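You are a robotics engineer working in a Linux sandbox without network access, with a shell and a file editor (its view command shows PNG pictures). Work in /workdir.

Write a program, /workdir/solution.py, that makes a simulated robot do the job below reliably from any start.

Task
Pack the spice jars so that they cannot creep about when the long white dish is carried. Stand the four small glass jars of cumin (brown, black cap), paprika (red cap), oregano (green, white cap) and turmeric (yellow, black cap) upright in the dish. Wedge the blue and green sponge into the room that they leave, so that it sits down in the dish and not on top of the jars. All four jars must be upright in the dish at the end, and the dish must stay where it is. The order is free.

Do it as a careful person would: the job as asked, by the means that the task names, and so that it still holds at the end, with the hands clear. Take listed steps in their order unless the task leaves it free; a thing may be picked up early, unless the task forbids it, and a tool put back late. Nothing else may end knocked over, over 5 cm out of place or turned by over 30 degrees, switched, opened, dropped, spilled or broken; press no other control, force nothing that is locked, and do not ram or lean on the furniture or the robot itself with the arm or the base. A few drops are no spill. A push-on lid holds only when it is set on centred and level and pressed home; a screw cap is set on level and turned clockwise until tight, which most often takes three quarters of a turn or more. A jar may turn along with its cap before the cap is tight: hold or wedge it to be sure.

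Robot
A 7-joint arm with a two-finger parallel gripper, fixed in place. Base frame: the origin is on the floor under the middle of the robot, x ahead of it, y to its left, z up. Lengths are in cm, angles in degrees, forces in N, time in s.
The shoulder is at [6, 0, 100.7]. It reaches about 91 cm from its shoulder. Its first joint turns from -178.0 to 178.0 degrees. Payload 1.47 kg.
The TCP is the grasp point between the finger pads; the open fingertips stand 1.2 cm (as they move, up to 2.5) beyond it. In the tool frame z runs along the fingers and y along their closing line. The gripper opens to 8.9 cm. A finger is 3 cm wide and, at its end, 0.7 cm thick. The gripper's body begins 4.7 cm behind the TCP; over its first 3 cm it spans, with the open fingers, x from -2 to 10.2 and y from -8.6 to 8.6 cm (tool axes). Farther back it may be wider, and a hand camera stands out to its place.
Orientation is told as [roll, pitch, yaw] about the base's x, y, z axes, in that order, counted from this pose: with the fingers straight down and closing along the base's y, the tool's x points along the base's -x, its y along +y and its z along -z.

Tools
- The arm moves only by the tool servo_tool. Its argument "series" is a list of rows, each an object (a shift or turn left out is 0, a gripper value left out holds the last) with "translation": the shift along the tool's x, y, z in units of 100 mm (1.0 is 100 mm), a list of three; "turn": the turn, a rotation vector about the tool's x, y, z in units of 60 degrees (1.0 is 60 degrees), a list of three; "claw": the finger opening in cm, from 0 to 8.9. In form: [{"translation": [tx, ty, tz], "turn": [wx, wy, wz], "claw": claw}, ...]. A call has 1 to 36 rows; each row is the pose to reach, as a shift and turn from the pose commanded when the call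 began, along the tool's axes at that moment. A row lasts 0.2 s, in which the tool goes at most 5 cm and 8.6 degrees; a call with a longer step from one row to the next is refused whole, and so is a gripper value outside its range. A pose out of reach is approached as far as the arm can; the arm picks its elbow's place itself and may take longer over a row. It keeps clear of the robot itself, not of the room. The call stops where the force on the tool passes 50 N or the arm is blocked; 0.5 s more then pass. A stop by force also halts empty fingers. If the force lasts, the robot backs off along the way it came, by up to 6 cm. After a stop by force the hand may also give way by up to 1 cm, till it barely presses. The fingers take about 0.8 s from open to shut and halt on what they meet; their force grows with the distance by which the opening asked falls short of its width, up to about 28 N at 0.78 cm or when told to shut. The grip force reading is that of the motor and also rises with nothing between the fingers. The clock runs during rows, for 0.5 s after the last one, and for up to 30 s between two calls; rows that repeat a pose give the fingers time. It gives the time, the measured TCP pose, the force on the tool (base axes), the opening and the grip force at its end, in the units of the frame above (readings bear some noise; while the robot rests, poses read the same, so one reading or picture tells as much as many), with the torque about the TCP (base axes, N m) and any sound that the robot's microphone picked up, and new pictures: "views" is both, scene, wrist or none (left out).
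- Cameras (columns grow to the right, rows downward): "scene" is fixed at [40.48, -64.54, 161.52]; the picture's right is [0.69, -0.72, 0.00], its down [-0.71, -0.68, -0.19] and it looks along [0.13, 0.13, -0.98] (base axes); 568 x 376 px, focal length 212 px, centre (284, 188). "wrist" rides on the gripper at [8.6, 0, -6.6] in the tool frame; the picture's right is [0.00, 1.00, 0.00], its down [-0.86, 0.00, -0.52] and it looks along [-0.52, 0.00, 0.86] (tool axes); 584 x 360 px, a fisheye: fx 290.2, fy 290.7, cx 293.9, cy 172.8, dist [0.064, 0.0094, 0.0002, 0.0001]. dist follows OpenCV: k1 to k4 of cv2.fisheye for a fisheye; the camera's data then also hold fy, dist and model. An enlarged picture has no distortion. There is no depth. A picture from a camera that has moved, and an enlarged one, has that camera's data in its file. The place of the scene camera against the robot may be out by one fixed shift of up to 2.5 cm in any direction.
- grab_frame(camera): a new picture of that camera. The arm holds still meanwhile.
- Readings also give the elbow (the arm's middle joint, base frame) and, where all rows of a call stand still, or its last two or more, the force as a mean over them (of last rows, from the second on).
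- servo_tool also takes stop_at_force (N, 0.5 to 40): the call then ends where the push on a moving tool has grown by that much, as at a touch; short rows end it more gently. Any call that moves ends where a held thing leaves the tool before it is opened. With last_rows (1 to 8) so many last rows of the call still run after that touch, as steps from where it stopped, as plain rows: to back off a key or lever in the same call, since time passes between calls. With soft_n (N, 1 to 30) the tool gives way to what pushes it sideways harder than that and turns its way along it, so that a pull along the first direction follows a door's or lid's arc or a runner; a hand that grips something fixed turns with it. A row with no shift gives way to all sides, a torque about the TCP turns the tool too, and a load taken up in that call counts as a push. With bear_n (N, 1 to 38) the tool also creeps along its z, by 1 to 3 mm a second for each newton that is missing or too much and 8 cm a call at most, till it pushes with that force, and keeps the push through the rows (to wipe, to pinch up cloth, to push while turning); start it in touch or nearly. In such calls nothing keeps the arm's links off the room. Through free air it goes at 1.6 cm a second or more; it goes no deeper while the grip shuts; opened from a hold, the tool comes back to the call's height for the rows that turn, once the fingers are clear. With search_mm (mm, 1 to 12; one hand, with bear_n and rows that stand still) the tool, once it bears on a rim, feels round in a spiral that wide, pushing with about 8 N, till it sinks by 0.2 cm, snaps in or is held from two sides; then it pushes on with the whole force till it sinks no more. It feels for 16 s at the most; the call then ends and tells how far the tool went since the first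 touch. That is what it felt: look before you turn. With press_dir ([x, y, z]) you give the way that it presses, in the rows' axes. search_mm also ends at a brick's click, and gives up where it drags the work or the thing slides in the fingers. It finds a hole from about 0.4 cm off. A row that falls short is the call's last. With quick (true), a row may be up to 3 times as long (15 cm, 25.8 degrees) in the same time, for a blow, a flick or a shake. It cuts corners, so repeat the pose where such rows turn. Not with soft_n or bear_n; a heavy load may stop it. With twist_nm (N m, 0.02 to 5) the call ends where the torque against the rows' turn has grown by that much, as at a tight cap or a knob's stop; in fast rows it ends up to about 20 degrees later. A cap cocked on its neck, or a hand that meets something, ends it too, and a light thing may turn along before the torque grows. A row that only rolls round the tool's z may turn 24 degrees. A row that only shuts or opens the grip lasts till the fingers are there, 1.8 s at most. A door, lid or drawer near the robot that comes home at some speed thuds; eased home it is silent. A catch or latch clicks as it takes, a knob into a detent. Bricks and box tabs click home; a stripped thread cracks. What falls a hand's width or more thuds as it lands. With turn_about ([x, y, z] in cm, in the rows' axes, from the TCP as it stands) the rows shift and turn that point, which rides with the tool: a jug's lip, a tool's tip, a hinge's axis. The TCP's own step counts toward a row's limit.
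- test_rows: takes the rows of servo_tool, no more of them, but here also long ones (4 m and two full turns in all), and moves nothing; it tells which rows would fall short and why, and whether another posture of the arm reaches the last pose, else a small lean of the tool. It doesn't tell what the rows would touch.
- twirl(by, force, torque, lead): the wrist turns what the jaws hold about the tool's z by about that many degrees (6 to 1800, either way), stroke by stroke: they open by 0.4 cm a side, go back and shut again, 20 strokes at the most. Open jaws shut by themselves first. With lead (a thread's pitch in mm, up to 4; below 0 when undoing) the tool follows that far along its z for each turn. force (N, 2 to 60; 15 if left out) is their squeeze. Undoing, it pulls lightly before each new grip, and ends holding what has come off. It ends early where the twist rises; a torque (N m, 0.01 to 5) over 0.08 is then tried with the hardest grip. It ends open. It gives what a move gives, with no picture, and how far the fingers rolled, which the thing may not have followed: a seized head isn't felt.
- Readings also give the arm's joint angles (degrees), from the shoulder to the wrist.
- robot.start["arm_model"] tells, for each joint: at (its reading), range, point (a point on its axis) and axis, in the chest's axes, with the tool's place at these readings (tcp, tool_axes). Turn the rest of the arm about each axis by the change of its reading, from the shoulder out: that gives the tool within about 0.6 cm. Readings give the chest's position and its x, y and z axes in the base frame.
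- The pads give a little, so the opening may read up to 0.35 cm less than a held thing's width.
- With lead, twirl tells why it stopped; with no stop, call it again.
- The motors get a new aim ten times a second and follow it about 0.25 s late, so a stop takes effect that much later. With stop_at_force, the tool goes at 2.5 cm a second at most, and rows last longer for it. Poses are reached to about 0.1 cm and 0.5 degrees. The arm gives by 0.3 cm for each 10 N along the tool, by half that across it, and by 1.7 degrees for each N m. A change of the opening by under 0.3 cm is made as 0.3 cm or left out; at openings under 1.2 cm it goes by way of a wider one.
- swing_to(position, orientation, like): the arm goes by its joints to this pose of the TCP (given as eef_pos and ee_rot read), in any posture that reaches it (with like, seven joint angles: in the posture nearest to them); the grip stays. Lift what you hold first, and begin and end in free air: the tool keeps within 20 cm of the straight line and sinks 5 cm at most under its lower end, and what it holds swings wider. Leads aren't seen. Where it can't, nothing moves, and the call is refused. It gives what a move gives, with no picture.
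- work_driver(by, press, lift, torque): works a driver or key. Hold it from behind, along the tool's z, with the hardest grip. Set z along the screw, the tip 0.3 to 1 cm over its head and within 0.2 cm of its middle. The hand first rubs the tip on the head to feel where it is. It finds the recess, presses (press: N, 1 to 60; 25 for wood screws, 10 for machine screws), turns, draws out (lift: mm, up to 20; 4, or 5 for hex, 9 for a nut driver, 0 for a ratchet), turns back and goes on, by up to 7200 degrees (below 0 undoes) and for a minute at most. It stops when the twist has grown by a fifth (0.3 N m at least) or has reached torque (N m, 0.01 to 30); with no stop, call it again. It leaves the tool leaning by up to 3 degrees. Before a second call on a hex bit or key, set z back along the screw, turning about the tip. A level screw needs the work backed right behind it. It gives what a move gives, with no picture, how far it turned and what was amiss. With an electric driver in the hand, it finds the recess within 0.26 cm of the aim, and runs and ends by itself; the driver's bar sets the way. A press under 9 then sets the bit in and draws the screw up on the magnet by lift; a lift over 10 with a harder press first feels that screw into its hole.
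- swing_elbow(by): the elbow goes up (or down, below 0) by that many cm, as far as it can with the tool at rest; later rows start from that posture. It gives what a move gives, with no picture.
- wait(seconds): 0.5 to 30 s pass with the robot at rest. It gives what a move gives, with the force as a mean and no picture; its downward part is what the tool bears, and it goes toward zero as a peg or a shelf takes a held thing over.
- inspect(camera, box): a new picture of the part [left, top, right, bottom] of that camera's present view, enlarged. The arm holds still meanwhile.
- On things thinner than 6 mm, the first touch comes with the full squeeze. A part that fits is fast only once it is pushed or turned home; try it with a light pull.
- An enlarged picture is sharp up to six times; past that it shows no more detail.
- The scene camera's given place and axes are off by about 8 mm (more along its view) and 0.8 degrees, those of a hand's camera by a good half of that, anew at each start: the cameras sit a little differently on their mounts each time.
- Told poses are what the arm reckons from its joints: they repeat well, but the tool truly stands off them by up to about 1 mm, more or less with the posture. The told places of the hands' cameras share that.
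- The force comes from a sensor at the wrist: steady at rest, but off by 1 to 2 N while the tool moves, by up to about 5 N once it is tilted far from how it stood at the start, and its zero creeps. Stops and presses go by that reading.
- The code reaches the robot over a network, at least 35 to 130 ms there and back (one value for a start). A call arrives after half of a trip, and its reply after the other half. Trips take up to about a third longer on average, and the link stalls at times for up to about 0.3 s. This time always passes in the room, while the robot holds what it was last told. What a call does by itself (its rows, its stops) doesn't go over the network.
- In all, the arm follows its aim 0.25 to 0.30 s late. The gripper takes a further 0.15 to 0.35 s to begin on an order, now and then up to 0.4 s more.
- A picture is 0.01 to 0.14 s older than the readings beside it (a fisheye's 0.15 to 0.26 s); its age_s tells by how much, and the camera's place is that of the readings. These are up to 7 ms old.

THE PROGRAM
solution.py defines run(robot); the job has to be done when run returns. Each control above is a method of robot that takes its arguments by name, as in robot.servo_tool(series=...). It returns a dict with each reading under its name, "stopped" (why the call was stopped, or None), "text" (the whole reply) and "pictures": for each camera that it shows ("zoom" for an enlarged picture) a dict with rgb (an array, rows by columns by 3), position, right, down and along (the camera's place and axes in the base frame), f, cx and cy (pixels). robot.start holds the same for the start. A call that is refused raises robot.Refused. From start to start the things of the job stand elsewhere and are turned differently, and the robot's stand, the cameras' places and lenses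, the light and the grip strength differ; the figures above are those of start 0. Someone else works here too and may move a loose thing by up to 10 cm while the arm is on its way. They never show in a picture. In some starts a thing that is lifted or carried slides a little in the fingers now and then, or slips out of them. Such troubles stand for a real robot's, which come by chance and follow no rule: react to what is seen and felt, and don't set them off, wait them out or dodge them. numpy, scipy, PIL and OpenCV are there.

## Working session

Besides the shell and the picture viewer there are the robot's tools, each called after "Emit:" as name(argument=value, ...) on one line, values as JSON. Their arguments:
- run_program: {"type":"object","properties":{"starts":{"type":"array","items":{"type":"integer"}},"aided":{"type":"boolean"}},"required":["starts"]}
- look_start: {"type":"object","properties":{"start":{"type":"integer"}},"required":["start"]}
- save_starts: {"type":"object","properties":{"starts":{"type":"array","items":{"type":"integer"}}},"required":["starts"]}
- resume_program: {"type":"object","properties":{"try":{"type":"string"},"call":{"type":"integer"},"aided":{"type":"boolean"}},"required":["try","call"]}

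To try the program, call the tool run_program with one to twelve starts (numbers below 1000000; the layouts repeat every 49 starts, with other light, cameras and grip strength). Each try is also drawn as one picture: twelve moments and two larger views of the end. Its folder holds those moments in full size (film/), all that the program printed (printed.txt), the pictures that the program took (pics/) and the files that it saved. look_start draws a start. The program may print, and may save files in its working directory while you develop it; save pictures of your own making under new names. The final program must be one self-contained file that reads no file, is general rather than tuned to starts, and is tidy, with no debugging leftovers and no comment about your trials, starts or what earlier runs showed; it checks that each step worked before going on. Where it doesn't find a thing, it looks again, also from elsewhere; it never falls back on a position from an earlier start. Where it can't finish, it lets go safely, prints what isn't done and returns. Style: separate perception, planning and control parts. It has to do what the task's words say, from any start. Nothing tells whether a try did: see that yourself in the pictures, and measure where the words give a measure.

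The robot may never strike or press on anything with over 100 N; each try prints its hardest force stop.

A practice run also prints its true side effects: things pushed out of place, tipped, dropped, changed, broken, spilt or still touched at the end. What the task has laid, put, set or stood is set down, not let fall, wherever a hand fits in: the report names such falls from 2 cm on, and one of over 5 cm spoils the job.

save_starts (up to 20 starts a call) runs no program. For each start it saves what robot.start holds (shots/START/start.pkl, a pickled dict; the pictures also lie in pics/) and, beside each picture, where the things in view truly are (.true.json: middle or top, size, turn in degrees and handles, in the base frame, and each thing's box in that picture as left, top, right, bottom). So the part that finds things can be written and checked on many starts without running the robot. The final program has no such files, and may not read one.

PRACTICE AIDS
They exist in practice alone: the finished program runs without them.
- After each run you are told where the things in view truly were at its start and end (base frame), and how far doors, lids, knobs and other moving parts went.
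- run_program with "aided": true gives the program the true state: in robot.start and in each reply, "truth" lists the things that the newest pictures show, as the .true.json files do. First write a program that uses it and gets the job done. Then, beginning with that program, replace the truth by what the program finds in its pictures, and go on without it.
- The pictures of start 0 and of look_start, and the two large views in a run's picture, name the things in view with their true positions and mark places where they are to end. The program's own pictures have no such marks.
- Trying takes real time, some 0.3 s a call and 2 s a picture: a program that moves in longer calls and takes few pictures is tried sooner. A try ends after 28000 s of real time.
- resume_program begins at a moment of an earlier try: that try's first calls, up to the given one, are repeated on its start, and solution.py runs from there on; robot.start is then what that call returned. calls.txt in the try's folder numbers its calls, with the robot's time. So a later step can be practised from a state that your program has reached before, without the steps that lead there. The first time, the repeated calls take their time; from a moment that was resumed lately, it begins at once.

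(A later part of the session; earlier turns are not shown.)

```bash
cd /workdir && cat build.sh && wc -l src/*.py && cat src/a_head.py src/b_perc.py | head -700
```

```text
cd /workdir; cat src/a_head.py src/b_perc.py src/c_plan.py src/d_ctrl.py src/e_job.py > solution.py
[ "$1" = dev ] && cat dev/wrap.py >> solution.py
[ -n "$2" ] && cat "$2" >> solution.py
python -m py_compile solution.py
  249 src/a_head.py
  468 src/b_perc.py
  570 src/c_plan.py
  330 src/d_ctrl.py
   53 src/e_job.py
 1670 total
"""Pack four spice jars into the long white dish and wedge the sponge against them.

The jars go into one end of the dish as a two-by-two block, which fills its width.
The sponge is lowered lengthwise behind them, pushes them together and is then
twisted: two of its corners are squeezed between the long walls and a third sits
in the groove between the last two jars.

Parts: geometry and world model, perception, planning, control, the job.
Lengths are in cm, angles in degrees and forces in N, all in the base frame.
"""
from dataclasses import dataclass, field, replace
from itertools import islice

import cv2
import numpy as np
from scipy import ndimage
from scipy.optimize import least_squares
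from scipy.spatial import ConvexHull
from scipy.spatial.transform import Rotation

# =============================================================================
# Geometry and world model
# =============================================================================

TABLE_Z = 91.0                              # nominal height of the table top
JAR_COUNT = 4
JAR_RADIUS, JAR_HEIGHT, JAR_SHOULDER = 2.3, 10.7, 7.9
CAP_RADIUS, CAP_HEIGHT = 1.95, 1.8
DISH_OUTER, DISH_INNER = (13.25, 5.25), (12.85, 4.85)       # half sizes
DISH_FLOOR, DISH_HEIGHT = 0.4, 1.6
SPONGE_HALF, SPONGE_HEIGHT = (4.8, 3.3), 3.2
CARTON_HALF, CARTON_HEIGHT = (6.5, 3.25), 7.5
SLAB_SIZES = {"dish": (DISH_OUTER, DISH_HEIGHT), "sponge": (SPONGE_HALF, SPONGE_HEIGHT),
              "carton": (CARTON_HALF, CARTON_HEIGHT)}

UP = np.array([0.0, 0.0, 1.0])
SHOULDER = np.array([6.0, 0.0, 100.7])
TOOL_DOWN = np.diag([-1.0, 1.0, -1.0])      # the tool's axes at orientation [0, 0, 0]


class Trouble(Exception):
    """A step could not be planned or did not work; the text says which."""


def wrap(angle, period=360.0):
    return (angle + period / 2) % period - period / 2


def direction(angle):
    angle = np.radians(angle)
    return np.stack([np.cos(angle), np.sin(angle)], axis=-1)


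def bearing(vector):
    return np.degrees(np.arctan2(vector[..., 1], vector[..., 0]))


def norm(vector):
    return np.linalg.norm(vector, axis=-1)


def azimuth(place):
    """The direction of a place as seen from the shoulder."""
    return bearing(place[..., :2] - SHOULDER[:2])


def radius(place):
    return norm(place[..., :2] - SHOULDER[:2])


def turn_matrix(angle):
    return np.column_stack([direction(angle), direction(angle + 90)])


def make_pose(xy, z, heading, lean):
    """A pose is [x, y, z, heading, lean]; arrays of poses broadcast.

    The hand camera stands out toward the heading, the fingers lean that way from
    straight down, and their closing line is always level.
    """
    xy = np.asarray(xy, float)
    return np.stack(np.broadcast_arrays(xy[..., 0], xy[..., 1], z, heading, lean), axis=-1)


def tool_axes(pose):
    """The tool's x, y and z axes as the columns of a matrix."""
    heading, lean = np.radians(pose[..., 3]), np.radians(pose[..., 4:5])
    ahead = np.stack([np.cos(heading), np.sin(heading), 0 * heading], axis=-1)
    x = np.cos(lean) * ahead + np.sin(lean) * UP
    z = np.sin(lean) * ahead - np.cos(lean) * UP
    return np.stack([x, np.cross(z, x), z], axis=-1)


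def raised(pose, height):
    return pose + np.array([0, 0, height, 0, 0])


def backed_off(pose, height):
    """The pose drawn back along the fingers until it stands higher by that much."""
    along = tool_axes(pose)[..., 2]
    result = np.array(pose)
    result[..., :3] += along * height / along[..., 2:]
    return result


def wrist_turn(pose):
    """The heading counted from the arm's own direction, which is what the last joint does."""
    return wrap(pose[..., 3] - azimuth(pose))


def box_points(xs, ys, zs, spacing):
    """Points on the surface of a box."""
    axes = [np.linspace(low, high, int(np.ceil(abs(high - low) / spacing)) + 1) for low, high in (xs, ys, zs)]
    grid = np.stack(np.meshgrid(*axes, indexing="ij"), axis=-1)
    surface = np.ones(grid.shape[:3], bool)
    surface[1:-1, 1:-1, 1:-1] = False
    return grid[surface]


def fingertip_reach(opening):
    return np.interp(opening, [2.0, 4.6, 6.6, 8.9], [2.5, 2.25, 1.87, 1.2])


def finger_parts(opening):
    """The convex parts of the finger on the +y side, each as points in the tool frame."""
    inner, tip = opening / 2, fingertip_reach(opening)
    link = np.linspace([0, inner + 1.8, tip - 4.4], [0, min(inner + 5.0, 8.7), tip - 7.5], 6)
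    return [box_points((-1.55, 1.55), (inner, inner + 0.75), (tip - 5.3, tip), 0.9),
            box_points((-1.0, 1.0), (inner + 0.75, inner + 1.45), (tip - 4.0, tip - 0.9), 1.05),
            box_points((-1.55, 1.55), (inner + 0.75, inner + 1.8), (tip - 5.3, tip - 4.0), 1.3),
            np.vstack([link + [0.8, 0, 0], link - [0.8, 0, 0]])]


def hand_points(opening):
    """The outline of fingers, gripper body and camera in the tool frame."""
    finger = np.vstack(finger_parts(opening))
    body = [box_points((-half, half), (-5.4, 5.4), (z, z), 1.4)
            for z, half in ((-4.7, 2.1), (-7.0, 2.5), (-10.0, 3.0), (-13.0, 3.6))]
    back_box = box_points((-5.9, -3.0), (-2.5, 2.5), (-12.6, -8.0), 1.7)
    camera = box_points((7.4, 11.2), (-1.6, 1.6), (-10.3, -6.4), 2.0)
    return np.vstack([finger, finger * [1, -1, 1], *body, back_box, camera])


def prism_distance(flat_distance, height_above):
    outside = np.hypot(np.maximum(flat_distance, 0), np.maximum(height_above, 0))
    return outside + np.minimum(np.maximum(flat_distance, height_above), 0)


def rectangle_distance(local, half):
    beyond = np.abs(local) - half
    return prism_distance(beyond[..., 0], beyond[..., 1])


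@dataclass(eq=False)
class Jar:
    """An upright jar."""
    xy: np.ndarray
    base: float
    yaw: float = 0.0
    kind: str = "jar"

    @property
    def top(self):
        return self.base + JAR_HEIGHT

    def footprint(self):
        return self.xy + JAR_RADIUS * direction(np.arange(0, 360, 20))

    def distance(self, points):
        off_axis, z = norm(points[..., :2] - self.xy), points[..., 2]
        return np.minimum(prism_distance(off_axis - JAR_RADIUS, z - self.base - JAR_SHOULDER),
                          prism_distance(off_axis - CAP_RADIUS, z - self.top))


@dataclass(eq=False)
class Slab:
    """A box-shaped thing that lies flat: the dish, the sponge or a carton."""
    xy: np.ndarray
    base: float
    yaw: float
    kind: str

    @property
    def half(self):
        return np.array(SLAB_SIZES[self.kind][0])

    @property
    def top(self):
        return self.base + SLAB_SIZES[self.kind][1]

    def to_local(self, xy):
        return (xy - self.xy) @ turn_matrix(self.yaw)

    def to_world(self, local):
        return self.xy + np.asarray(local) @ turn_matrix(self.yaw).T

    def footprint(self):
        corners = np.array([[1, 1], [-1, 1], [-1, -1], [1, -1], [1, 1]]) * self.half
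        return self.to_world(np.linspace(corners[:-1], corners[1:], 6, endpoint=False).reshape(-1, 2))

    def flat_distance(self, xy):
        return rectangle_distance(self.to_local(xy), self.half)

    def distance(self, points):
        return prism_distance(self.flat_distance(points[..., :2]), points[..., 2] - self.top)


@dataclass
class World:
    """What is known to stand on the table."""
    table_z: float = TABLE_Z
    jars: list = field(default_factory=list)
    dish: Slab = None
    sponge: Slab = None
    carton: Slab = None
    trodden: list = field(default_factory=list)     # outlines of things that have stood there: surely table
    mishaps: list = field(default_factory=list)     # hand poses at which a step has failed

    def things(self, without=()):
        things = self.jars + [self.dish, self.sponge, self.carton]
        return [thing for thing in things if thing is not None and thing not in without]

    def add(self, thing):
        if thing.kind == "jar":
            self.jars.append(thing)
        else:
            setattr(self, thing.kind, thing)
        thing.base = self.support_z(thing)

    def remove(self, thing):
        if thing.kind == "jar":
            self.jars.remove(thing)
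        else:
            setattr(self, thing.kind, None)

    def support_z(self, thing):
        """The height of its underside: on the table, in the dish, or aslant on the dish's rim."""
        if self.dish is None or thing.kind == "dish":
            return self.table_z
        outside = self.dish.flat_distance(thing.xy + 0.7 * (thing.footprint() - thing.xy))
        if outside.max() < 0:
            return self.table_z + DISH_FLOOR
        return self.table_z + (0.7 * DISH_HEIGHT if outside.min() < 0 else 0.0)

    def depth_on_table(self, xy):
        """How far places lie inside the part of the table that things have stood on."""
        points = np.vstack(self.trodden + [thing.footprint() for thing in self.things()])
        edges = ConvexHull(points).equations
        return -(xy @ edges[:, :2].T + edges[:, 2]).max(axis=-1)

# =============================================================================
# Perception
# =============================================================================

COLOURS = {"dish": "pale", "sponge": "green", "carton": "printed green"}
COLOUR_DEPTHS = {"jar": 2.05, "dish": 0.0, "sponge": 0.4, "carton": CARTON_HEIGHT}     # down its sides
EDGE_GROWTHS = {"jar": 0.0, "dish": 0.05, "sponge": -0.12, "carton": 0.0}              # of its top over its size
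MOUNT_DOUBT = np.array([0.5, 0.5, 1.0, 0.007, 0.007, 0.007])
COARSEST_PIXELS = {"jar": 0.42, "dish": 0.42, "sponge": 0.42, "carton": 0.7}           # to tell anything by
WHITE_TINT = np.array([1.0, 0.97, 0.92])    # of white things indoors, which the colour maps count on
MAX_VIEWS = 24
MAX_SCATTER = 62.0                          # farther from the other things, a thing is not on their table
SEEN, ABSENT = 0.55, 0.35                   # shares of an outline that shows where it should


def ramp(value, low, high):
    return np.clip((value - low) / (high - low), 0, 1)


def at_height(xy, z):
    return np.stack(np.broadcast_arrays(xy[..., 0], xy[..., 1], z), axis=-1)


def filled(patches):
    """The patches of a colour map with their holes and dents filled in."""
    mask = cv2.morphologyEx((patches > 0.4).astype(np.uint8), cv2.MORPH_CLOSE, np.ones((3, 3), np.uint8))
    for contour in cv2.findContours(mask, cv2.RETR_EXTERNAL, cv2.CHAIN_APPROX_SIMPLE)[0]:
        cv2.fillConvexPoly(mask, cv2.convexHull(contour), 1)
    return cv2.GaussianBlur(mask.astype(np.float32), (0, 0), 0.8)


class View:
    """A picture of the hand camera, with the hand as it stood. load is what it held, in the tool frame."""

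    def __init__(self, reading, mount, gains, load=None):
        picture = reading["pictures"]["wrist"]
        self.focal = np.array([picture["f"], picture["fy"]])
        self.middle = np.array([picture["cx"], picture["cy"]])
        self.distortion = np.asarray(picture["dist"], float)
        self.told_position = np.asarray(picture["position"], float)
        self.told_axes = np.column_stack([picture[key] for key in ("right", "down", "along")])

        self.raw = cv2.GaussianBlur(picture["rgb"].astype(np.float32), (0, 0), 0.7)
        self.develop(gains)

        tcp, axes = measured_frame(reading)
        parts = [part * [1, side, 1] for part in finger_parts(reading["finger_gap"]) for side in (1, -1)]
        parts.append(box_points((-2.5, 2.5), (-5.4, 5.4), (-5.0, -4.2), 1.0))
        self.hand = [tcp + part @ axes.T for part in parts + ([] if load is None else [load])]
        self.remount(mount)

    def develop(self, gains):
        """Takes the colour cast out with these gains and maps how much each pixel has of each colour."""
        self.image = self.raw * gains.astype(np.float32)
        self.tone = np.log(self.image + 12)
        red, green, blue = np.moveaxis(self.image + 4, -1, 0)
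        brightness = (red + green + blue) / np.median(red + green + blue)
        not_green = ramp(green / red, 1.35, 1.15)
        neutral = ramp(blue / red, 0.58, 0.78) * not_green
        caps = [ramp(green / red, 0.55, 0.42) * ramp(blue / green, 0.42, 0.55),     # red
                neutral * ramp(brightness, 1.7, 1.1),                               # black
                neutral * ramp(brightness, 0.7, 1.3)]                               # white
        self.colours = {
            "cap": np.max(caps, axis=0),
            "green": ramp(green / np.maximum(red, blue), 1.03, 1.28),
            "pale": ramp(blue / red, 0.55, 1.0) * not_green * ramp(brightness, 0.5, 1.0),
            "table": ramp(blue / green, 0.45, 0.55) * ramp(blue / red, 0.85, 0.75) * ramp(green / red, 0.58, 0.66)}
        self.colours["printed green"] = filled(self.colours["green"])

    def camera(self, mount):
        """The camera's place and axes, if it sits off by a shift and a turn (radians) along its own axes."""
        return (self.told_position + self.told_axes @ mount[:3],
                self.told_axes @ Rotation.from_rotvec(mount[3:]).as_matrix())

    def remount(self, mount):
        self.position, self.axes = self.camera(mount)
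        covered = np.zeros(self.image.shape[:2], np.uint8)
        for part in self.hand:
            cv2.fillConvexPoly(covered, cv2.convexHull(self.project(part).astype(np.int32)), 1)
        self.free = 1.0 - cv2.dilate(covered, np.ones((15, 15), np.uint8)).astype(np.float32)
        self.free[[0, 1, -2, -1]] = self.free[:, [0, 1, -2, -1]] = 0

    def project(self, points):
        local = (points - self.position) @ self.axes
        off_axis = np.maximum(norm(local[..., :2]), 1e-9)
        angle = np.arctan2(off_axis, local[..., 2])
        bent = angle * np.polyval([*self.distortion[::-1], 1.0], angle ** 2)
        return self.middle + self.focal * local[..., :2] * (bent / off_axis)[..., None]

    def sample(self, points, *images):
        """The images' values where the points (at least two axes of them) show; 0 outside the picture."""
        pixels = self.project(points).astype(np.float32).reshape(-1, points.shape[-2], 2)
        chunks = np.array_split(pixels, len(pixels) // 30000 + 1)
        return [np.concatenate([cv2.remap(image, chunk, None, cv2.INTER_LINEAR) for chunk in chunks])
                .reshape(points.shape[:-1] + image.shape[2:]) for image in images]

    def pixel_size(self, thing):
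        """The length that a pixel spans on the thing's top, at the most."""
        sight = at_height(thing.xy, thing.top) - self.position
        return norm(sight) ** 2 / max(-sight[2], 1.0) / self.focal[0]

    def resolves(self, thing):
        return self.pixel_size(thing) < COARSEST_PIXELS[thing.kind]

    def unhidden(self, points, others):
< truncated lines 367-427 >
...line_score(thing, contrast, usable):
    """How well an outline shows, from 0 to 1: every side that is in view has to."""
    sides = np.round(bearing(rim(thing)[1]) / 90) % 4 == np.arange(4)[:, None]
    in_view = sides @ usable
    shown = (sides @ (contrast * usable) + 1) / (in_view + 1)
    return (contrast @ usable / max(usable.sum(), 1) + shown.min()) / 2


@dataclass
class Sighting:
    """Rays (camera frame) to the edge of a thing, and how far under its top they meet it."""
    view: View
    thing: object
    rays: np.ndarray
    depths: np.ndarray
    spread: float

    def misfit(self, mount, xy, yaw, top):
        """By how much the rays miss the outline of the thing at that place, in units of their spread."""
        position, axes = self.view.camera(mount)
        rays = self.rays @ axes.T
        local = (position[:2] + rays[:, :2] * ((top - self.depths - position[2]) / rays[:, 2])[:, None] - xy)
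        if self.thing.kind == "jar":
            return (norm(local) - CAP_RADIUS) / self.spread
        return rectangle_distance(local @ turn_matrix(yaw), self.thing.half + EDGE_GROWTHS[self.thing.kind]) / self.spread


def trace(view, thing, guess, wanted):
    """Finds the edge exactly, near the outline of the guess."""
    points, normals = outline(view, thing, guess.xy, guess.yaw)
    pixel = view.pixel_size(thing)
    offsets = np.linspace(-1, 1, 17) * max(2.5 * pixel, 0.3)
    colours, free = view.sample(points[:, None] + offsets[:, None] * normals[:, None], view.image, view.free)
    change = colours[:, 10:14].mean(axis=1) - colours[:, 3:7].mean(axis=1)
    slope = np.gradient(np.sum(colours * change[:, None], axis=-1), axis=1)
    peak = np.maximum(slope - 0.6 * slope.max(axis=1, keepdims=True), 0)
    good = wanted & (free.min(axis=1) > 0.9) & (norm(change) > 10) & (np.abs(np.argmax(slope, axis=1) - 8) < 7)
    if thing.kind == "dish":
        good &= np.sum((view.position - points) * normals, axis=1) < 0.3 * (view.position[2] - thing.top)
    edge = points[good] + normals[good] * (peak[good] @ offsets / peak[good].sum(axis=1))[:, None]
    return Sighting(view, thing, (edge - view.position) @ view.axes, thing.top - edge[:, 2], 0.03 + 0.4 * pixel)


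def match(view, thing, others, reach):
    """Looks for the thing within reach of its place.

    Gives the share of its outline that shows (None if too little is in view), the thing as found
    and the sighting.
    """
    wanted = view.unhidden(outline(view, thing, thing.xy, thing.yaw)[0], others)
    band = max(1.5 * view.pixel_size(thing), 0.15)
    in_view = edge_contrasts(view, thing, thing.xy[None], thing.yaw, band)[1] * wanted
    if in_view.mean() < (0.4 if thing.kind == "dish" else 0.6):
        return None, thing, None
    guess = thing
    while reach > 0.5 * band:
        steps = np.linspace(-reach, reach, 7)
        shifts = np.stack(np.meshgrid(steps, steps), axis=-1).reshape(-1, 2)
        turns = [0.0] if thing.kind == "jar" else np.degrees(steps / norm(thing.half))
        contrast, usable = np.stack([edge_contrasts(view, thing, guess.xy + shifts, guess.yaw + turn, max(band, reach / 3))
                                     for turn in turns], axis=1)
        shares = (contrast * usable) @ wanted / np.maximum(usable @ wanted, 0.3 * len(wanted))
        turn, place = np.unravel_index(np.argmax(shares - 0.02 * norm(shifts)), shares.shape)
        guess, reach = replace(thing, xy=guess.xy + shifts[place], yaw=guess.yaw + turns[turn]), reach / 3
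    contrast, usable = edge_contrasts(view, thing, guess.xy[None], guess.yaw, band)
    return outline_score(thing, contrast[0], usable[0] * wanted), guess, trace(view, thing, guess, wanted)


def settle(sighting, guess, mount):
    """The place that fits the sighting best; what it leaves open stays as guessed."""
    def misfit(change):
        errors = sighting.misfit(mount, guess.xy + change[:2], guess.yaw + 6 * change[2], guess.top)
        return np.append(errors, change / 0.4)
    change = least_squares(misfit, np.zeros(3), loss="cauchy").x
    return replace(guess, xy=guess.xy + change[:2], yaw=guess.yaw + 6 * change[2])


def fit_mount(sightings, mount, table_z, table_doubt):
    """Fits the camera's mount, the table's height and the places of the things to all sightings at once."""
    things = list({id(sighting.thing): sighting.thing for sighting in sightings}.values())

    def misfit(values):
        places = values[7:].reshape(-1, 3)
        errors = [values[:6] / MOUNT_DOUBT, [(values[6] - table_z) / table_doubt], places[:, 2] / 10]
        for sighting in sightings:
            thing, (x, y, turn) = sighting.thing, places[things.index(sighting.thing)]
            error = sighting.misfit(values[:6], np.array([x, y]), thing.yaw + turn, thing.top + values[6] - table_z)
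            errors.append(np.sign(error) * np.sqrt(np.log1p(error ** 2) * 4 / len(error)))
        return np.concatenate(errors)

    start = np.concatenate([mount, [table_z], *[[*thing.xy, 0.0] for thing in things]])
    values = least_squares(misfit, start, x_scale="jac", ftol=1e-4, max_nfev=40).x
    places = {thing: (place[:2], thing.yaw + place[2]) for thing, place in zip(things, values[7:].reshape(-1, 3))}
    return values[:6], values[6], places


def plan_grid(spacing):
    """Places [row, column, xy] that cover the arm's reach."""
    return np.stack(np.meshgrid(np.arange(-50, 100, spacing), np.arange(-96, 96, spacing)), axis=-1)


def kernel_grid(extent, spacing):
    steps = np.arange(-np.ceil(extent / spacing), np.ceil(extent / spacing) + 1) * spacing
    return np.stack(np.meshgrid(steps, steps), axis=-1)


def mean_over(image, mask):
    return cv2.filter2D(image, -1, (mask / mask.sum()).astype(np.float32), borderType=cv2.BORDER_CONSTANT)


def peaks(response, least, apart, count):
    """Indices of the highest local maxima."""
    found = np.argwhere((response > least) & (response == ndimage.maximum_filter(response, apart)))
    return [tuple(index) for index in found[np.argsort(-response[tuple(found.T)])][:count]]


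def cap_candidates(view, top):
    """Places at that height where an even patch of a cap's colour has an edge all round it."""
    grid, rings = plan_grid(0.25), norm(kernel_grid(2.5, 0.25))
    slopes = np.hypot(*[norm(np.gradient(view.tone, axis=axis)) for axis in (0, 1)])
    edges, coloured = view.sample(at_height(grid, top), ramp(slopes, 0.03, 0.16), view.colours["cap"] * view.free)
    response = mean_over(edges, np.abs(rings - CAP_RADIUS) < 0.2) - mean_over(edges, rings < 1.1)
    response *= (mean_over(coloured, rings < 1.3) > 0.6) & (np.abs(radius(grid) - 52) < 38)
    return [grid[index] for index in peaks(response, 0.3, 9, 16)]


def slab_candidates(views, kind, base):
    """Slabs of that kind, where the views together show a patch of its colour and size."""
    grid, model = plan_grid(0.5), Slab(np.zeros(2), base, 0.0, kind)
    columns = at_height(grid, model.top - np.array([0.1, 0.9])[:, None, None] * COLOUR_DEPTHS[kind])
    seen = [np.min(view.sample(columns, view.colours[COLOURS[kind]], view.free), axis=1) for view in views]
    votes = sum(free * (2 * colour - 1) for colour, free in seen) / np.maximum(sum(free for _, free in seen), 1)
    yaws, responses = np.arange(0, 180, 6.0), []
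    for yaw in yaws:
        distance = replace(model, yaw=yaw).flat_distance(kernel_grid(norm(model.half) + 2, 0.5))
        responses.append(mean_over(votes, distance < 0) - mean_over(votes, (distance > 0) & (distance < 1.5)))
    response = np.max(responses, axis=0) * (np.abs(radius(grid) - 58) < 42)
    best_yaws = yaws[np.argmax(responses, axis=0)]
    return [replace(model, xy=grid[index], yaw=best_yaws[index]) for index in peaks(response, 0.4, 9, 4)]


def on_table(view, thing):
    """Whether the table shows around the thing."""
    points, normals = (part @ turn_matrix(thing.yaw).T for part in rim(thing))
    around = at_height(thing.xy + points + np.array([2.0, 4.5, 7.0])[:, None, None] * normals, thing.base)
    table, free = view.sample(around, view.colours["table"], view.free)
    return np.sum(table * free) > 0.22 * free.sum()


def weigh(views, thing, others, reach):
    """How strongly the views speak for the thing (or against, below 0), and where it fits them best."""
    evidence, best, finest = 0.0, thing, np.inf
    for view in views:
        if view.resolves(thing):
            score, guess, _ = match(view, thing, others, reach)
            if score is not None:
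                score *= on_table(view, guess)
                evidence += score - SEEN
                if score > SEEN and view.pixel_size(thing) < finest:
                    best, finest = guess, view.pixel_size(thing)
    return evidence, best


def best_supported(views, candidates, others, count, reach):
    """Up to that many of the candidates that the views bear out and that leave each other room."""
    if len(others) > 2:
        middle = np.median([other.xy for other in others], axis=0)
        candidates = [thing for thing in candidates if norm(thing.xy - middle) < MAX_SCATTER]
    found = []
    for evidence, thing in sorted((weigh(views, thing, others, reach) for thing in candidates), key=lambda pair: -pair[0]):
        solid = [other for other in others + found if other.kind != "dish" and thing.kind != "dish"]
        clear = all(other.distance(at_height(thing.xy, other.base)) > 1.3 for other in solid)
        if evidence > 0.12 and clear and len(found) < count:
            found.append(thing)
    return found


def find_jars(views, base, others, count, reach):
    candidates = []
    for view in views:
        for xy in cap_candidates(view, base + JAR_HEIGHT):
            if all(norm(xy - other.xy) > 1.2 for other in candidates + others if other.kind == "jar"):
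                evidence, jar = weigh([view], Jar(xy, base), others, 0.5)
                if evidence > 0:
                    candidates.append(jar)
    return best_supported(views, candidates, others, count, reach)


class Eyes:
    """Keeps the world model true to the pictures."""

    def __init__(self):
        self.world = World()
        self.mount, self.gains = np.zeros(6), np.ones(3)
        self.calibrated = False
        self.views = []         # those taken since the table last changed
        self.unchecked = []     # things whose places a close view has yet to bear out
        self.doubts = []        # (thing, camera place) of views that did not show a thing
        self.upset = False      # whether the newest view showed something not to be where it was thought

    def see(self, reading, load=None, focus=None):
        """Takes in a picture. load is what the hand holds; focus is a thing that must show well."""
        self.views = self.views[-MAX_VIEWS:] + [View(reading, self.mount, self.gains, load)]
        self.upset = False
        if self.calibrated:
            for thing in sorted(self.world.things(), key=lambda thing: -thing.top):
                self.track(self.views[-1], thing, thing is focus)

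    def track(self, view, thing, in_focus):
        """Sharpens the thing's place by the view. What a passing glance contradicts is only doubted."""
        coarseness = view.pixel_size(thing) / COARSEST_PIXELS[thing.kind]
        if coarseness > 0.6 or view.position[2] - thing.top < 0.7 * norm(view.position[:2] - thing.xy):
            return
        score, guess, sighting = match(view, thing, self.world.things(without=[thing]), 1.2)
        if score is None:
            return
        found = settle(sighting, guess, self.mount) if score > SEEN else thing
        moved = norm(found.footprint() - thing.footprint()).max() > 0.6 + coarseness
        sought = in_focus or thing in self.unchecked
        if score > SEEN and (sought or not moved):
            gain = 1.0 if sought else ramp(coarseness, 0.5, 0.15) * ramp(score, SEEN, 0.85)
            thing.xy, thing.yaw = thing.xy + gain * (found.xy - thing.xy), thing.yaw + gain * (found.yaw - thing.yaw)
            thing.base = self.world.support_z(thing)
            self.upset |= moved
            if thing in self.unchecked and coarseness < 0.45 and not moved:
                self.unchecked.remove(thing)
        elif moved or score < (SEEN if in_focus else ABSENT):
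            self.doubt(thing, view)

    def doubt(self, thing, view):
        """Calls for a close look, unless one has already settled what a view from there seemed to say."""
        if not any(other is thing and norm(place - view.position) < 2 for other, place in self.doubts):
            self.doubts.append((thing, view.position))
            self.question(thing)
            self.upset = True

    def shows_lying(self, reading, thing):
        """False if the picture has the thing's place in view, and the thing is not down on its support there."""
        view = View(reading, self.mount, self.gains)
        scores = [match(view, replace(thing, base=thing.base + lift), [], 1.5)[0] for lift in (-0.3, 0.0, 0.3)]
        return any(score is None or score > SEEN for score in scores)

    def expect(self, places):
        """The things have been pushed to these places, which a view has yet to bear out."""
        for thing, xy in places.items():
            thing.xy = xy
            self.question(thing)

    def question(self, thing):
        if thing not in self.unchecked:
            self.unchecked.append(thing)

    def add(self, thing):
        self.world.add(thing)
        self.question(thing)

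    def drop(self, thing, views_kept=0):
        """The thing is no longer where it was, so older views mislead."""
        self.world.remove(thing)
        self.unchecked = [other for other in self.unchecked if other is not thing]
        self.views = self.views[len(self.views) - views_kept:]

    def missing(self):
        """The names of the job's things whose places are not known."""
        return (["a jar"] * (len(self.world.jars) < JAR_COUNT) + ["the dish"] * (self.world.dish is None)
                + ["the sponge"] * (self.world.sponge is None))

    def find(self):
        """Searches the views for whatever is not in the world model, tall things first."""
        world, views, reach = self.world, self.views, 0.8 if self.calibrated else 1.2
        if len(world.jars) < JAR_COUNT:
            for jar in find_jars(views, world.table_z, world.things(), JAR_COUNT - len(world.jars), reach):
                self.add(jar)
        for kind in ("carton", "sponge", "dish"):
            if getattr(world, kind) is None:
                candidates = [weigh(views, slab, world.things(), 1.5 + SLAB_SIZES[kind][1] / 3)[1]
                              for slab in slab_candidates(views, kind, world.table_z)]
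                for slab in best_supported(views, candidates, world.things(), 1, reach):
                    self.add(slab)

    def balance(self):
        """Works out the colour cast from the views so far."""
        self.gains = white_gains(self.views)
        for view in self.views:
            view.develop(self.gains)
```

```bash
cd /workdir && sed -n 112,182p src/b_perc.py; echo ......; sed -n 445,470p src/b_perc.py
```

```text
def white_gains(views):
    """The gains that give the brightest and least yellow things in the views their usual tint."""
    pixels = np.vstack([view.raw[view.free > 0.9] for view in views]) + 4
    bright = pixels[pixels.sum(axis=1) >= np.percentile(pixels.sum(axis=1), 97)]
    blueness = bright[:, 2] / bright[:, 0]
    gains = WHITE_TINT / np.median(bright[blueness >= np.percentile(blueness, 70)], axis=0)
    return np.clip(gains / gains.mean(), 0.7, 1.4)


def rim(thing):
    """Points along the edge of the thing's top and their outward normals, in its own frame."""
    if thing.kind == "jar":
        normals = direction(np.arange(0, 360, 10.0))
        return CAP_RADIUS * normals, normals
    points, normals = [], []
    for normal in direction(np.arange(0, 360, 90.0)):
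        along = np.array([-normal[1], normal[0]])
        straight = np.abs(along) @ thing.half - 1.0
        steps = np.linspace(-straight, straight, int(2 * straight / 0.8) + 2)
        points.append(normal * (thing.half + EDGE_GROWTHS[thing.kind]) + steps[:, None] * along)
        normals.append(np.tile(normal, (len(steps), 1)))
    return np.vstack(points), np.vstack(normals)


def outline(view, thing, xy, yaw):
    """The thing's outline as the camera would see it at the places xy [..., 2]: points and normals."""
    points, normals = (part @ turn_matrix(yaw).T for part in rim(thing))
    points = xy[..., None, :] + points
    side_shows = np.sum((view.position[:2] - points) * normals, axis=-1) > 0
    return at_height(points, thing.top - COLOUR_DEPTHS[thing.kind] * side_shows), at_height(normals, 0)


def edge_contrasts(view, thing, places, yaw, band):
    """For each place and each point of the outline there: how well an edge shows, and whether it is in view."""
    points, normals = outline(view, thing, places, yaw)
    image = view.tone if thing.kind == "jar" else view.colours[COLOURS[thing.kind]]
    beyond = points + band * normals
    if thing.kind == "dish":
        beyond[..., 2] -= DISH_HEIGHT * (np.sum((view.position - points) * normals, axis=-1) > 0)
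    inner, inner_free = view.sample(points - band * normals, image, view.free)
    outer, outer_free = view.sample(beyond, image, view.free)
    if thing.kind != "jar":
        return ramp(inner - outer, 0, 0.25 if thing.kind == "dish" else 0.6), inner_free * outer_free
    spots = at_height(places[:, None] + 0.55 * rim(thing)[0][::4], thing.top)
    top, coloured, top_free = view.sample(spots, image, view.colours["cap"], view.free)
    own = top.mean(axis=1, keepdims=True)
    plain = ramp(norm(top - own).mean(axis=1), 0.4, 0.18) * ramp(coloured.mean(axis=1), 0.15, 0.5)
    on_side = points[..., 2:] < thing.top
    side = np.sum(inner * on_side, axis=1, keepdims=True) / np.maximum(on_side.sum(axis=1, keepdims=True), 1)
    own = own + on_side * np.mean(side - own, axis=-1, keepdims=True)       # the side lies in another light
    return (ramp(norm(outer - own) - norm(inner - own), 0, 0.25) * plain[:, None],
            inner_free * outer_free * top_free.min(axis=1, keepdims=True))


def outline_score(thing, contrast, usable):
    """How well an outline shows, from 0 to 1: every side that is in view has to."""
    sides = np.round(bearing(rim(thing)[1]) / 90) % 4 == np.arange(4)[:, None]
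    in_view = sides @ usable
    shown = (sides @ (contrast * usable) + 1) / (in_view + 1)
    return (contrast @ usable / max(usable.sum(), 1) + shown.min()) / 2


@dataclass
class Sighting:
    """Rays (camera frame) to the edge of a thing, and how far under its top they meet it."""
    view: View
    thing: object
    rays: np.ndarray
    depths: np.ndarray
    spread: float
......
                    self.add(slab)

    def balance(self):
        """Works out the colour cast from the views so far."""
        self.gains = white_gains(self.views)
        for view in self.views:
            view.develop(self.gains)

    def calibrate(self):
        """Works out from the views so far how the camera sits on the hand and how high the table is."""
        world = self.world
        for reach, table_doubt in ((2.0, 1.0), (0.6, 0.01)):
            matches = [match(view, thing, world.things(without=[thing]), reach)
                       for view in self.views for thing in world.things() if view.resolves(thing)]
            sightings = [sighting for score, _, sighting in matches if score and score > SEEN and len(sighting.rays) > 8]
            self.mount, table_z, places = fit_mount(sightings, self.mount, world.table_z, table_doubt)
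            if abs(table_z - world.table_z) > 0.7:      # less than that the pictures cannot tell
                world.table_z = table_z
            for thing in world.things():
                thing.xy, thing.yaw = places.get(thing, (thing.xy, thing.yaw))
                thing.base = world.support_z(thing)
            for view in self.views:
                view.remount(self.mount)
        self.calibrated = True
```

```bash
cd /workdir && sed -n 1,300p src/c_plan.py
```

```text
# =============================================================================
# Planning
# =============================================================================

UPPER_ARM, FOREARM, WRIST_OFFSET, HAND_LENGTH = 29.8, 35.1, 7.6, 24.7
WRIST_REACH = (24.0, 64.0)                  # usable distances from shoulder to wrist
MAX_WRIST_TURN = 140.0
LEANS = np.arange(0, 61, 6.0)

JAR_GRIP_DEPTH = 3.1                        # TCP below the cap's top: the pads reach the glass
JAR_OPENINGS, JAR_RELEASE = (7.6, 6.2), 5.3
SPONGE_GRIP_DEPTH = 1.7                     # fingertips below its top: they stay above the dish's rim
SPONGE_OPENING, SPONGE_GRIP = 8.9, 4.5
CARRY_LIFTS = (3.2, 4.3, 8.6, 12.2)         # over the rim, the sponge, a carton, the jars
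CRUISE_HEIGHT = 16.5                        # of the empty hand's TCP over the table
LANE = DISH_INNER[1] - JAR_RADIUS - 0.05    # of a packed jar from the dish's long axis
FIRST_ROW = JAR_RADIUS + 0.05 - DISH_INNER[0]
SLOTS = ((0, -1), (0, 1), (1, 1), (1, -1))  # (row, lane), in the order of filling
HOMES = tuple(FIRST_ROW + 2 * JAR_RADIUS * row for row, _ in SLOTS)
LAST_ROW_LIMIT = -0.4                       # beyond it the sponge would not fit in behind a jar
GAP_COSTS = (1.5, 6.0)                      # per cm that a jar stops short: as a rule, and if room is scarce
WEDGE_ANGLE = 31.0                          # of the wedged sponge against the dish
WEDGE_LAG = 2.5                             # by which the soft sponge stays behind the hand
WEDGE_SQUEEZE = 0.25                        # by which it is pressed into the jars


def load_points(thing, grip):
    """The outline of a thing in the tool frame, once it is gripped at that pose."""
    outline = thing.footprint()
    layers = [np.column_stack([outline, np.full(len(outline), z)]) for z in np.linspace(thing.base, thing.top, 3)]
    return (np.vstack(layers) - grip[:3]) @ tool_axes(grip)


def wrist_place(pose):
    along = tool_axes(pose)[..., 2]
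    axis_point = pose[..., :3] - HAND_LENGTH * along
    outward = axis_point - SHOULDER
    outward = outward - along * np.sum(outward * along, axis=-1, keepdims=True)
    return axis_point - WRIST_OFFSET * outward / norm(outward)[..., None]


def reach_margin(pose):
    """Positive where the arm gets to the pose without coming near its limits."""
    span = norm(wrist_place(pose) - SHOULDER)
    margin = np.minimum(span - WRIST_REACH[0], WRIST_REACH[1] - span)
    return np.minimum(margin, (MAX_WRIST_TURN - np.abs(wrist_turn(pose))) / 10)


def within_reach(pose):
    """The pose, drawn toward the shoulder as far as the arm's length needs."""
    pose = np.array(pose)
    while norm(wrist_place(pose) - SHOULDER) > WRIST_REACH[1] and radius(pose) > 30:
        pose[:2] -= 0.25 * direction(azimuth(pose))
    return pose


def arm_points(pose):
    """Points along the middle of the arm's links, with the elbow up."""
    wrist = wrist_place(pose)
    span = norm(wrist - SHOULDER)[..., None]
    line = (wrist - SHOULDER) / span
    above = UP - line * line[..., 2:]
    along = (UPPER_ARM ** 2 - FOREARM ** 2 + span ** 2) / (2 * span)
    height = np.sqrt(np.maximum(UPPER_ARM ** 2 - along ** 2, 0))
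    elbow = SHOULDER + along * line + height * above / norm(above)[..., None]
    flange = pose[..., :3] - 17.0 * tool_axes(pose)[..., 2]
    return np.stack([(SHOULDER + 2 * elbow) / 3, elbow, (3 * elbow + wrist) / 4, (elbow + wrist) / 2,
                     (elbow + 3 * wrist) / 4, wrist, (wrist + flange) / 2, flange], axis=-2)


def clearance(poses, points, obstacles, link_radius=6.0):
    """For each pose, the least distance of the tool-frame points and the arm from the obstacles."""
    placed = poses[..., None, :3] + points @ np.swapaxes(tool_axes(poses), -1, -2)
    arm = arm_points(poses)
    result = np.full(poses.shape[:-1], 9.0)
    for obstacle in obstacles:
        result = np.minimum(result, obstacle.distance(arm).min(axis=-1) - link_radius)
        near = norm(poses[..., :2] - obstacle.xy) < 30
        if near.any():
            result[near] = np.minimum(result[near], obstacle.distance(placed[near]).min(axis=-1))
    return result


def path_cost(world, paths, checks, least):
    """The cost of each of the paths [path, step, pose]; infinite if out of reach or too close.

    checks lists (steps, tool-frame points, obstacles) that have to stay `least` apart.
    """
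    reach = reach_margin(paths).min(axis=-1)
    room = np.where(reach >= 0, 9.0, -1.0)
    for steps, points, obstacles in checks:
        alive = room >= least
        room[alive] = np.minimum(room[alive], clearance(paths[alive][:, steps], points, obstacles).min(axis=-1))
    cost = (np.abs(paths[:, 0, 4]) / 12 + np.abs(wrist_turn(paths)).max(axis=-1) / 120
            + 0.4 * np.maximum(2.0 - reach, 0) + 2.0 * np.maximum(least + 0.8 - room, 0))
    for mishap in world.mishaps:
        cost += 3.0 * (norm(wrap(paths - mishap) / [2, 2, 2, 20, 8]) < 1).any(axis=-1)
    return np.where(room >= least, cost, np.inf)


def hover_pose(world, pose):
    """The pose drawn back along the fingers until the hand is above everything."""
    return backed_off(pose, np.maximum(world.table_z + CRUISE_HEIGHT - pose[..., 2:3], 0))


def with_retreat(world, grips):
    """The paths that lead from the gripping poses back to their hover poses."""
    return np.linspace(grips, hover_pose(world, grips), 6, axis=-2)


@dataclass
class Pick:
    grip: np.ndarray
    opening: float
    cost: float


@dataclass
class Put:
    """Poses with the load on its support: it comes down at the first and is let go at the last."""
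    path: np.ndarray
    cost: float
    shoved: dict = field(default_factory=dict)      # the jars that it pushes on, with their new places


@dataclass
class Transfer:
    thing: object
    pick: Pick
    put: Put
    purpose: str

    @property
    def cost(self):
        return self.pick.cost + self.put.cost


@dataclass
class Layout:
    """The packing's own frame: u runs from the jars' end to the free end, the sponge twists toward v.

    The jars stand in two lanes. Where the fingers or the arm's length keep a jar from its home,
    it stops short, at most at its limit of u, and the next jar or the sponge pushes it on.
    """
    heading: float      # of u, roughly
    side: int
    gap_cost: float
    limits: tuple = (LAST_ROW_LIMIT - 2 * JAR_RADIUS,) * 2 + (LAST_ROW_LIMIT,) * 2

    def yaw(self, dish):
        return self.heading + wrap(dish.yaw - self.heading, 180)

    def to_world(self, dish, uv):
        return dish.xy + (np.asarray(uv) * [1, self.side]) @ turn_matrix(self.yaw(dish)).T

    def to_local(self, dish, xy):
        return (xy - dish.xy) @ turn_matrix(self.yaw(dish)) * [1, self.side]

    def filled(self, world):
        """The jars that stand properly in the lanes, by slot."""
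        filled = {}
        for jar in sorted(world.jars, key=lambda jar: self.to_local(world.dish, jar.xy)[0]):
            u, v = self.to_local(world.dish, jar.xy)
            free = [slot for slot in SLOTS if slot not in filled and slot[1] * v > 0]
            if free and abs(abs(v) - LANE) < 0.7 and FIRST_ROW - 0.8 < u < self.limits[SLOTS.index(free[0])] + 0.8:
                filled[free[0]] = jar
        return filled

    def packed(self, world):
        return list(self.filled(world).values())

    def block(self, world, us=HOMES):
        """Jars set into the slots one after the other, at these values of u."""
        places = dict(zip(SLOTS, us))
        return [Jar(self.to_world(world.dish, (min(u, places.get((row + 1, lane), np.inf) - 2 * JAR_RADIUS), LANE * lane)),
                    world.table_z + DISH_FLOOR) for (row, lane), u in places.items()]


def jar_picks(world, jar):
    """For each lean that works, the best way to grip the jar."""
    headings = azimuth(jar.xy) + np.arange(-120, 121, 10.0)
    others, picks = world.things(without=[jar]), {}
    for lean in LEANS:
        grips = make_pose(jar.xy, jar.top - JAR_GRIP_DEPTH, headings, lean)
        paths = np.concatenate([with_retreat(world, grips), raised(grips, CARRY_LIFTS[0])[:, None]], axis=1)
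        for penalty, opening in enumerate(JAR_OPENINGS):
            costs = path_cost(world, paths, [(slice(None), hand_points(opening), others)], 0.5) + penalty
            best = np.argmin(costs)
            if costs[best] < (picks[lean].cost if lean in picks else np.inf):
                picks[lean] = Pick(grips[best], opening, costs[best])
    return picks


def after_shove(things, shoved):
    return [replace(thing, xy=shoved[thing]) if thing in shoved else thing for thing in things]


def jar_put(world, jar, track, base, lean, least, shoved):
    """The best way to lower a jar at the first place of the track and slide it to the last."""
    headings = azimuth(track[-1]) + np.arange(-130, 131, 5.0)
    slide = make_pose(track, base + JAR_HEIGHT - JAR_GRIP_DEPTH, headings[:, None], lean)
    paths = np.concatenate([raised(slide[:, :1], CARRY_LIFTS[0]), slide, with_retreat(world, slide[:, -1])], axis=1)
    before, count = world.things(without=[jar]), len(track) + 1
    after = after_shove(before, shoved)
    costs = path_cost(world, paths, [(slice(count, None), hand_points(JAR_RELEASE + 0.2), after),
                                     (slice(1, count), hand_points(2 * JAR_RADIUS), after),
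                                     (slice(0, 2), hand_points(2 * JAR_RADIUS), before)], least)
    best = np.argmin(costs)
    return Put(slide[best], costs[best], shoved)


def slot_put(world, layout, jar, lean):
    """How a jar gets into the next slot. It comes down clear of walls and jars and slides along its lane."""
    filled, dish = layout.filled(world), world.dish
    index, (row, lane) = next((index, slot) for index, slot in enumerate(SLOTS) if slot not in filled)
    ahead, others = filled.get((row - 1, lane)), [other for other in world.jars if other is not jar]
    home, best = HOMES[index] + 0.1 * row, Put(None, np.inf)
    for u in np.arange(home, max(layout.limits[index], home) + 0.01, 0.6):
        if best.cost < layout.gap_cost * (u - home):
            break
        for start in np.arange(u + 1.2, 9, 0.5):
            entry = layout.to_world(dish, (start, lane * (LANE - 0.8)))
            if all(norm(entry - other.xy) > 2 * JAR_RADIUS + 1.3 for other in others):
                break
        track = np.vstack([entry, layout.to_world(dish, np.linspace([start - 0.8, lane * LANE], [u, lane * LANE], 4))])
        shoves = ahead is not None and layout.to_local(dish, ahead.xy)[0] > u - 2 * JAR_RADIUS
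        shoved = {ahead: layout.to_world(dish, (u - 2 * JAR_RADIUS, lane * LANE))} if shoves else {}
        if all(norm(track - other.xy).min() > 2 * JAR_RADIUS - 0.3 for other in after_shove(others, shoved)):
            put = jar_put(world, jar, track, world.table_z + DISH_FLOOR, lean, 0.25, shoved)
            best = min(best, replace(put, cost=put.cost + layout.gap_cost * (u - home)), key=lambda put: put.cost)
    return best


def free_spots(world, thing, margin, room):
    """Places on the table with that much room around them and within easy reach, nearest first."""
    grid = np.stack(np.meshgrid(np.arange(-20, 80, 2.0), np.arange(-80, 80, 2.0)), axis=-1).reshape(-1, 2)
    grid = grid[(world.depth_on_table(grid) > margin) & (np.abs(radius(grid) - 48) < 17)]
    points = np.column_stack([grid, np.full(len(grid), world.table_z)])
    grid = grid[np.min([other.distance(points) for other in world.things(without=[thing])], axis=0) > room]
    return grid[np.argsort(norm(grid - thing.xy) + np.maximum(radius(grid) - 56, 0) * 3)]


def jar_transfer(world, layout, jar):
    """The best way to move the jar straight into the next slot, or None."""
    best = None
    for lean, pick in jar_picks(world, jar).items():
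        if best is None or pick.cost + lean / 12 < best.cost:
            transfer = Transfer(jar, pick, slot_put(world, layout, jar, lean), "pack")
            if transfer.cost < (best.cost if best else np.inf):
                best = transfer
    return best


def jar_relay(world, jar):
    """A way to set the jar down nearer the robot, where it can be gripped anew, or None."""
    picks = sorted(jar_picks(world, jar).values(), key=lambda pick: pick.cost)
    spots = free_spots(world, jar, JAR_RADIUS, 6.5)
    for spot in spots[norm(spots - jar.xy) > 4][:12]:
        for pick in picks[:2]:
            put = jar_put(world, jar, spot[None], world.table_z, pick.grip[4], 1.0, {})
            if np.isfinite(put.cost):
                return Transfer(jar, pick, put, "relay")
    return None


def sponge_poses(xy, yaw, top, hold):
    """Hand poses for the sponge at xy with its +x end toward yaw, held at (shift along it, lean)."""
    shift, lean = hold
    lowest_corner = direction(abs(lean)) @ [fingertip_reach(SPONGE_GRIP), 1.55]
    return make_pose(xy + shift * direction(yaw), top - SPONGE_GRIP_DEPTH + lowest_corner, yaw, lean)


def hold_cost(hold):
    """The least that picking and putting the sponge costs with that hold."""
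    return abs(hold[0]) / 3 + abs(hold[1]) / 6


SPONGE_HOLDS = sorted(((shift, lean) for lean in np.arange(-30, 43, 6.0) for shift in (0, 1, -1, 2, -2)),
                      key=hold_cost)


def sponge_pick(world, hold):
    """The better of the two ways to take that hold of the sponge."""
    sponge = world.sponge
    grips = sponge_poses(sponge.xy, sponge.yaw + np.array([0.0, 180.0]), sponge.top, hold)
    paths = np.concatenate([with_retreat(world, grips), raised(grips, CARRY_LIFTS[0])[:, None]], axis=1)
    tall = world.things(without=[sponge, world.dish])
    costs = path_cost(world, paths, [(slice(None), hand_points(SPONGE_OPENING), tall)], 0.6)
    best = np.argmin(costs)
    return Pick(grips[best], SPONGE_OPENING, costs[best] + abs(hold[0]) / 3)


def touching_u(angle, jars_uv):
    """How near to the packed end the sponge's middle comes, at that angle, before it touches a jar."""
    us = np.arange(10, -3, -0.02)
    offsets = (jars_uv - np.column_stack([us, 0 * us])[:, None]) @ turn_matrix(angle)
    distances = rectangle_distance(offsets, np.subtract(SPONGE_HALF, 0.3)) - 0.3
    return us[np.argmax(distances.min(axis=1) < JAR_RADIUS)]
```

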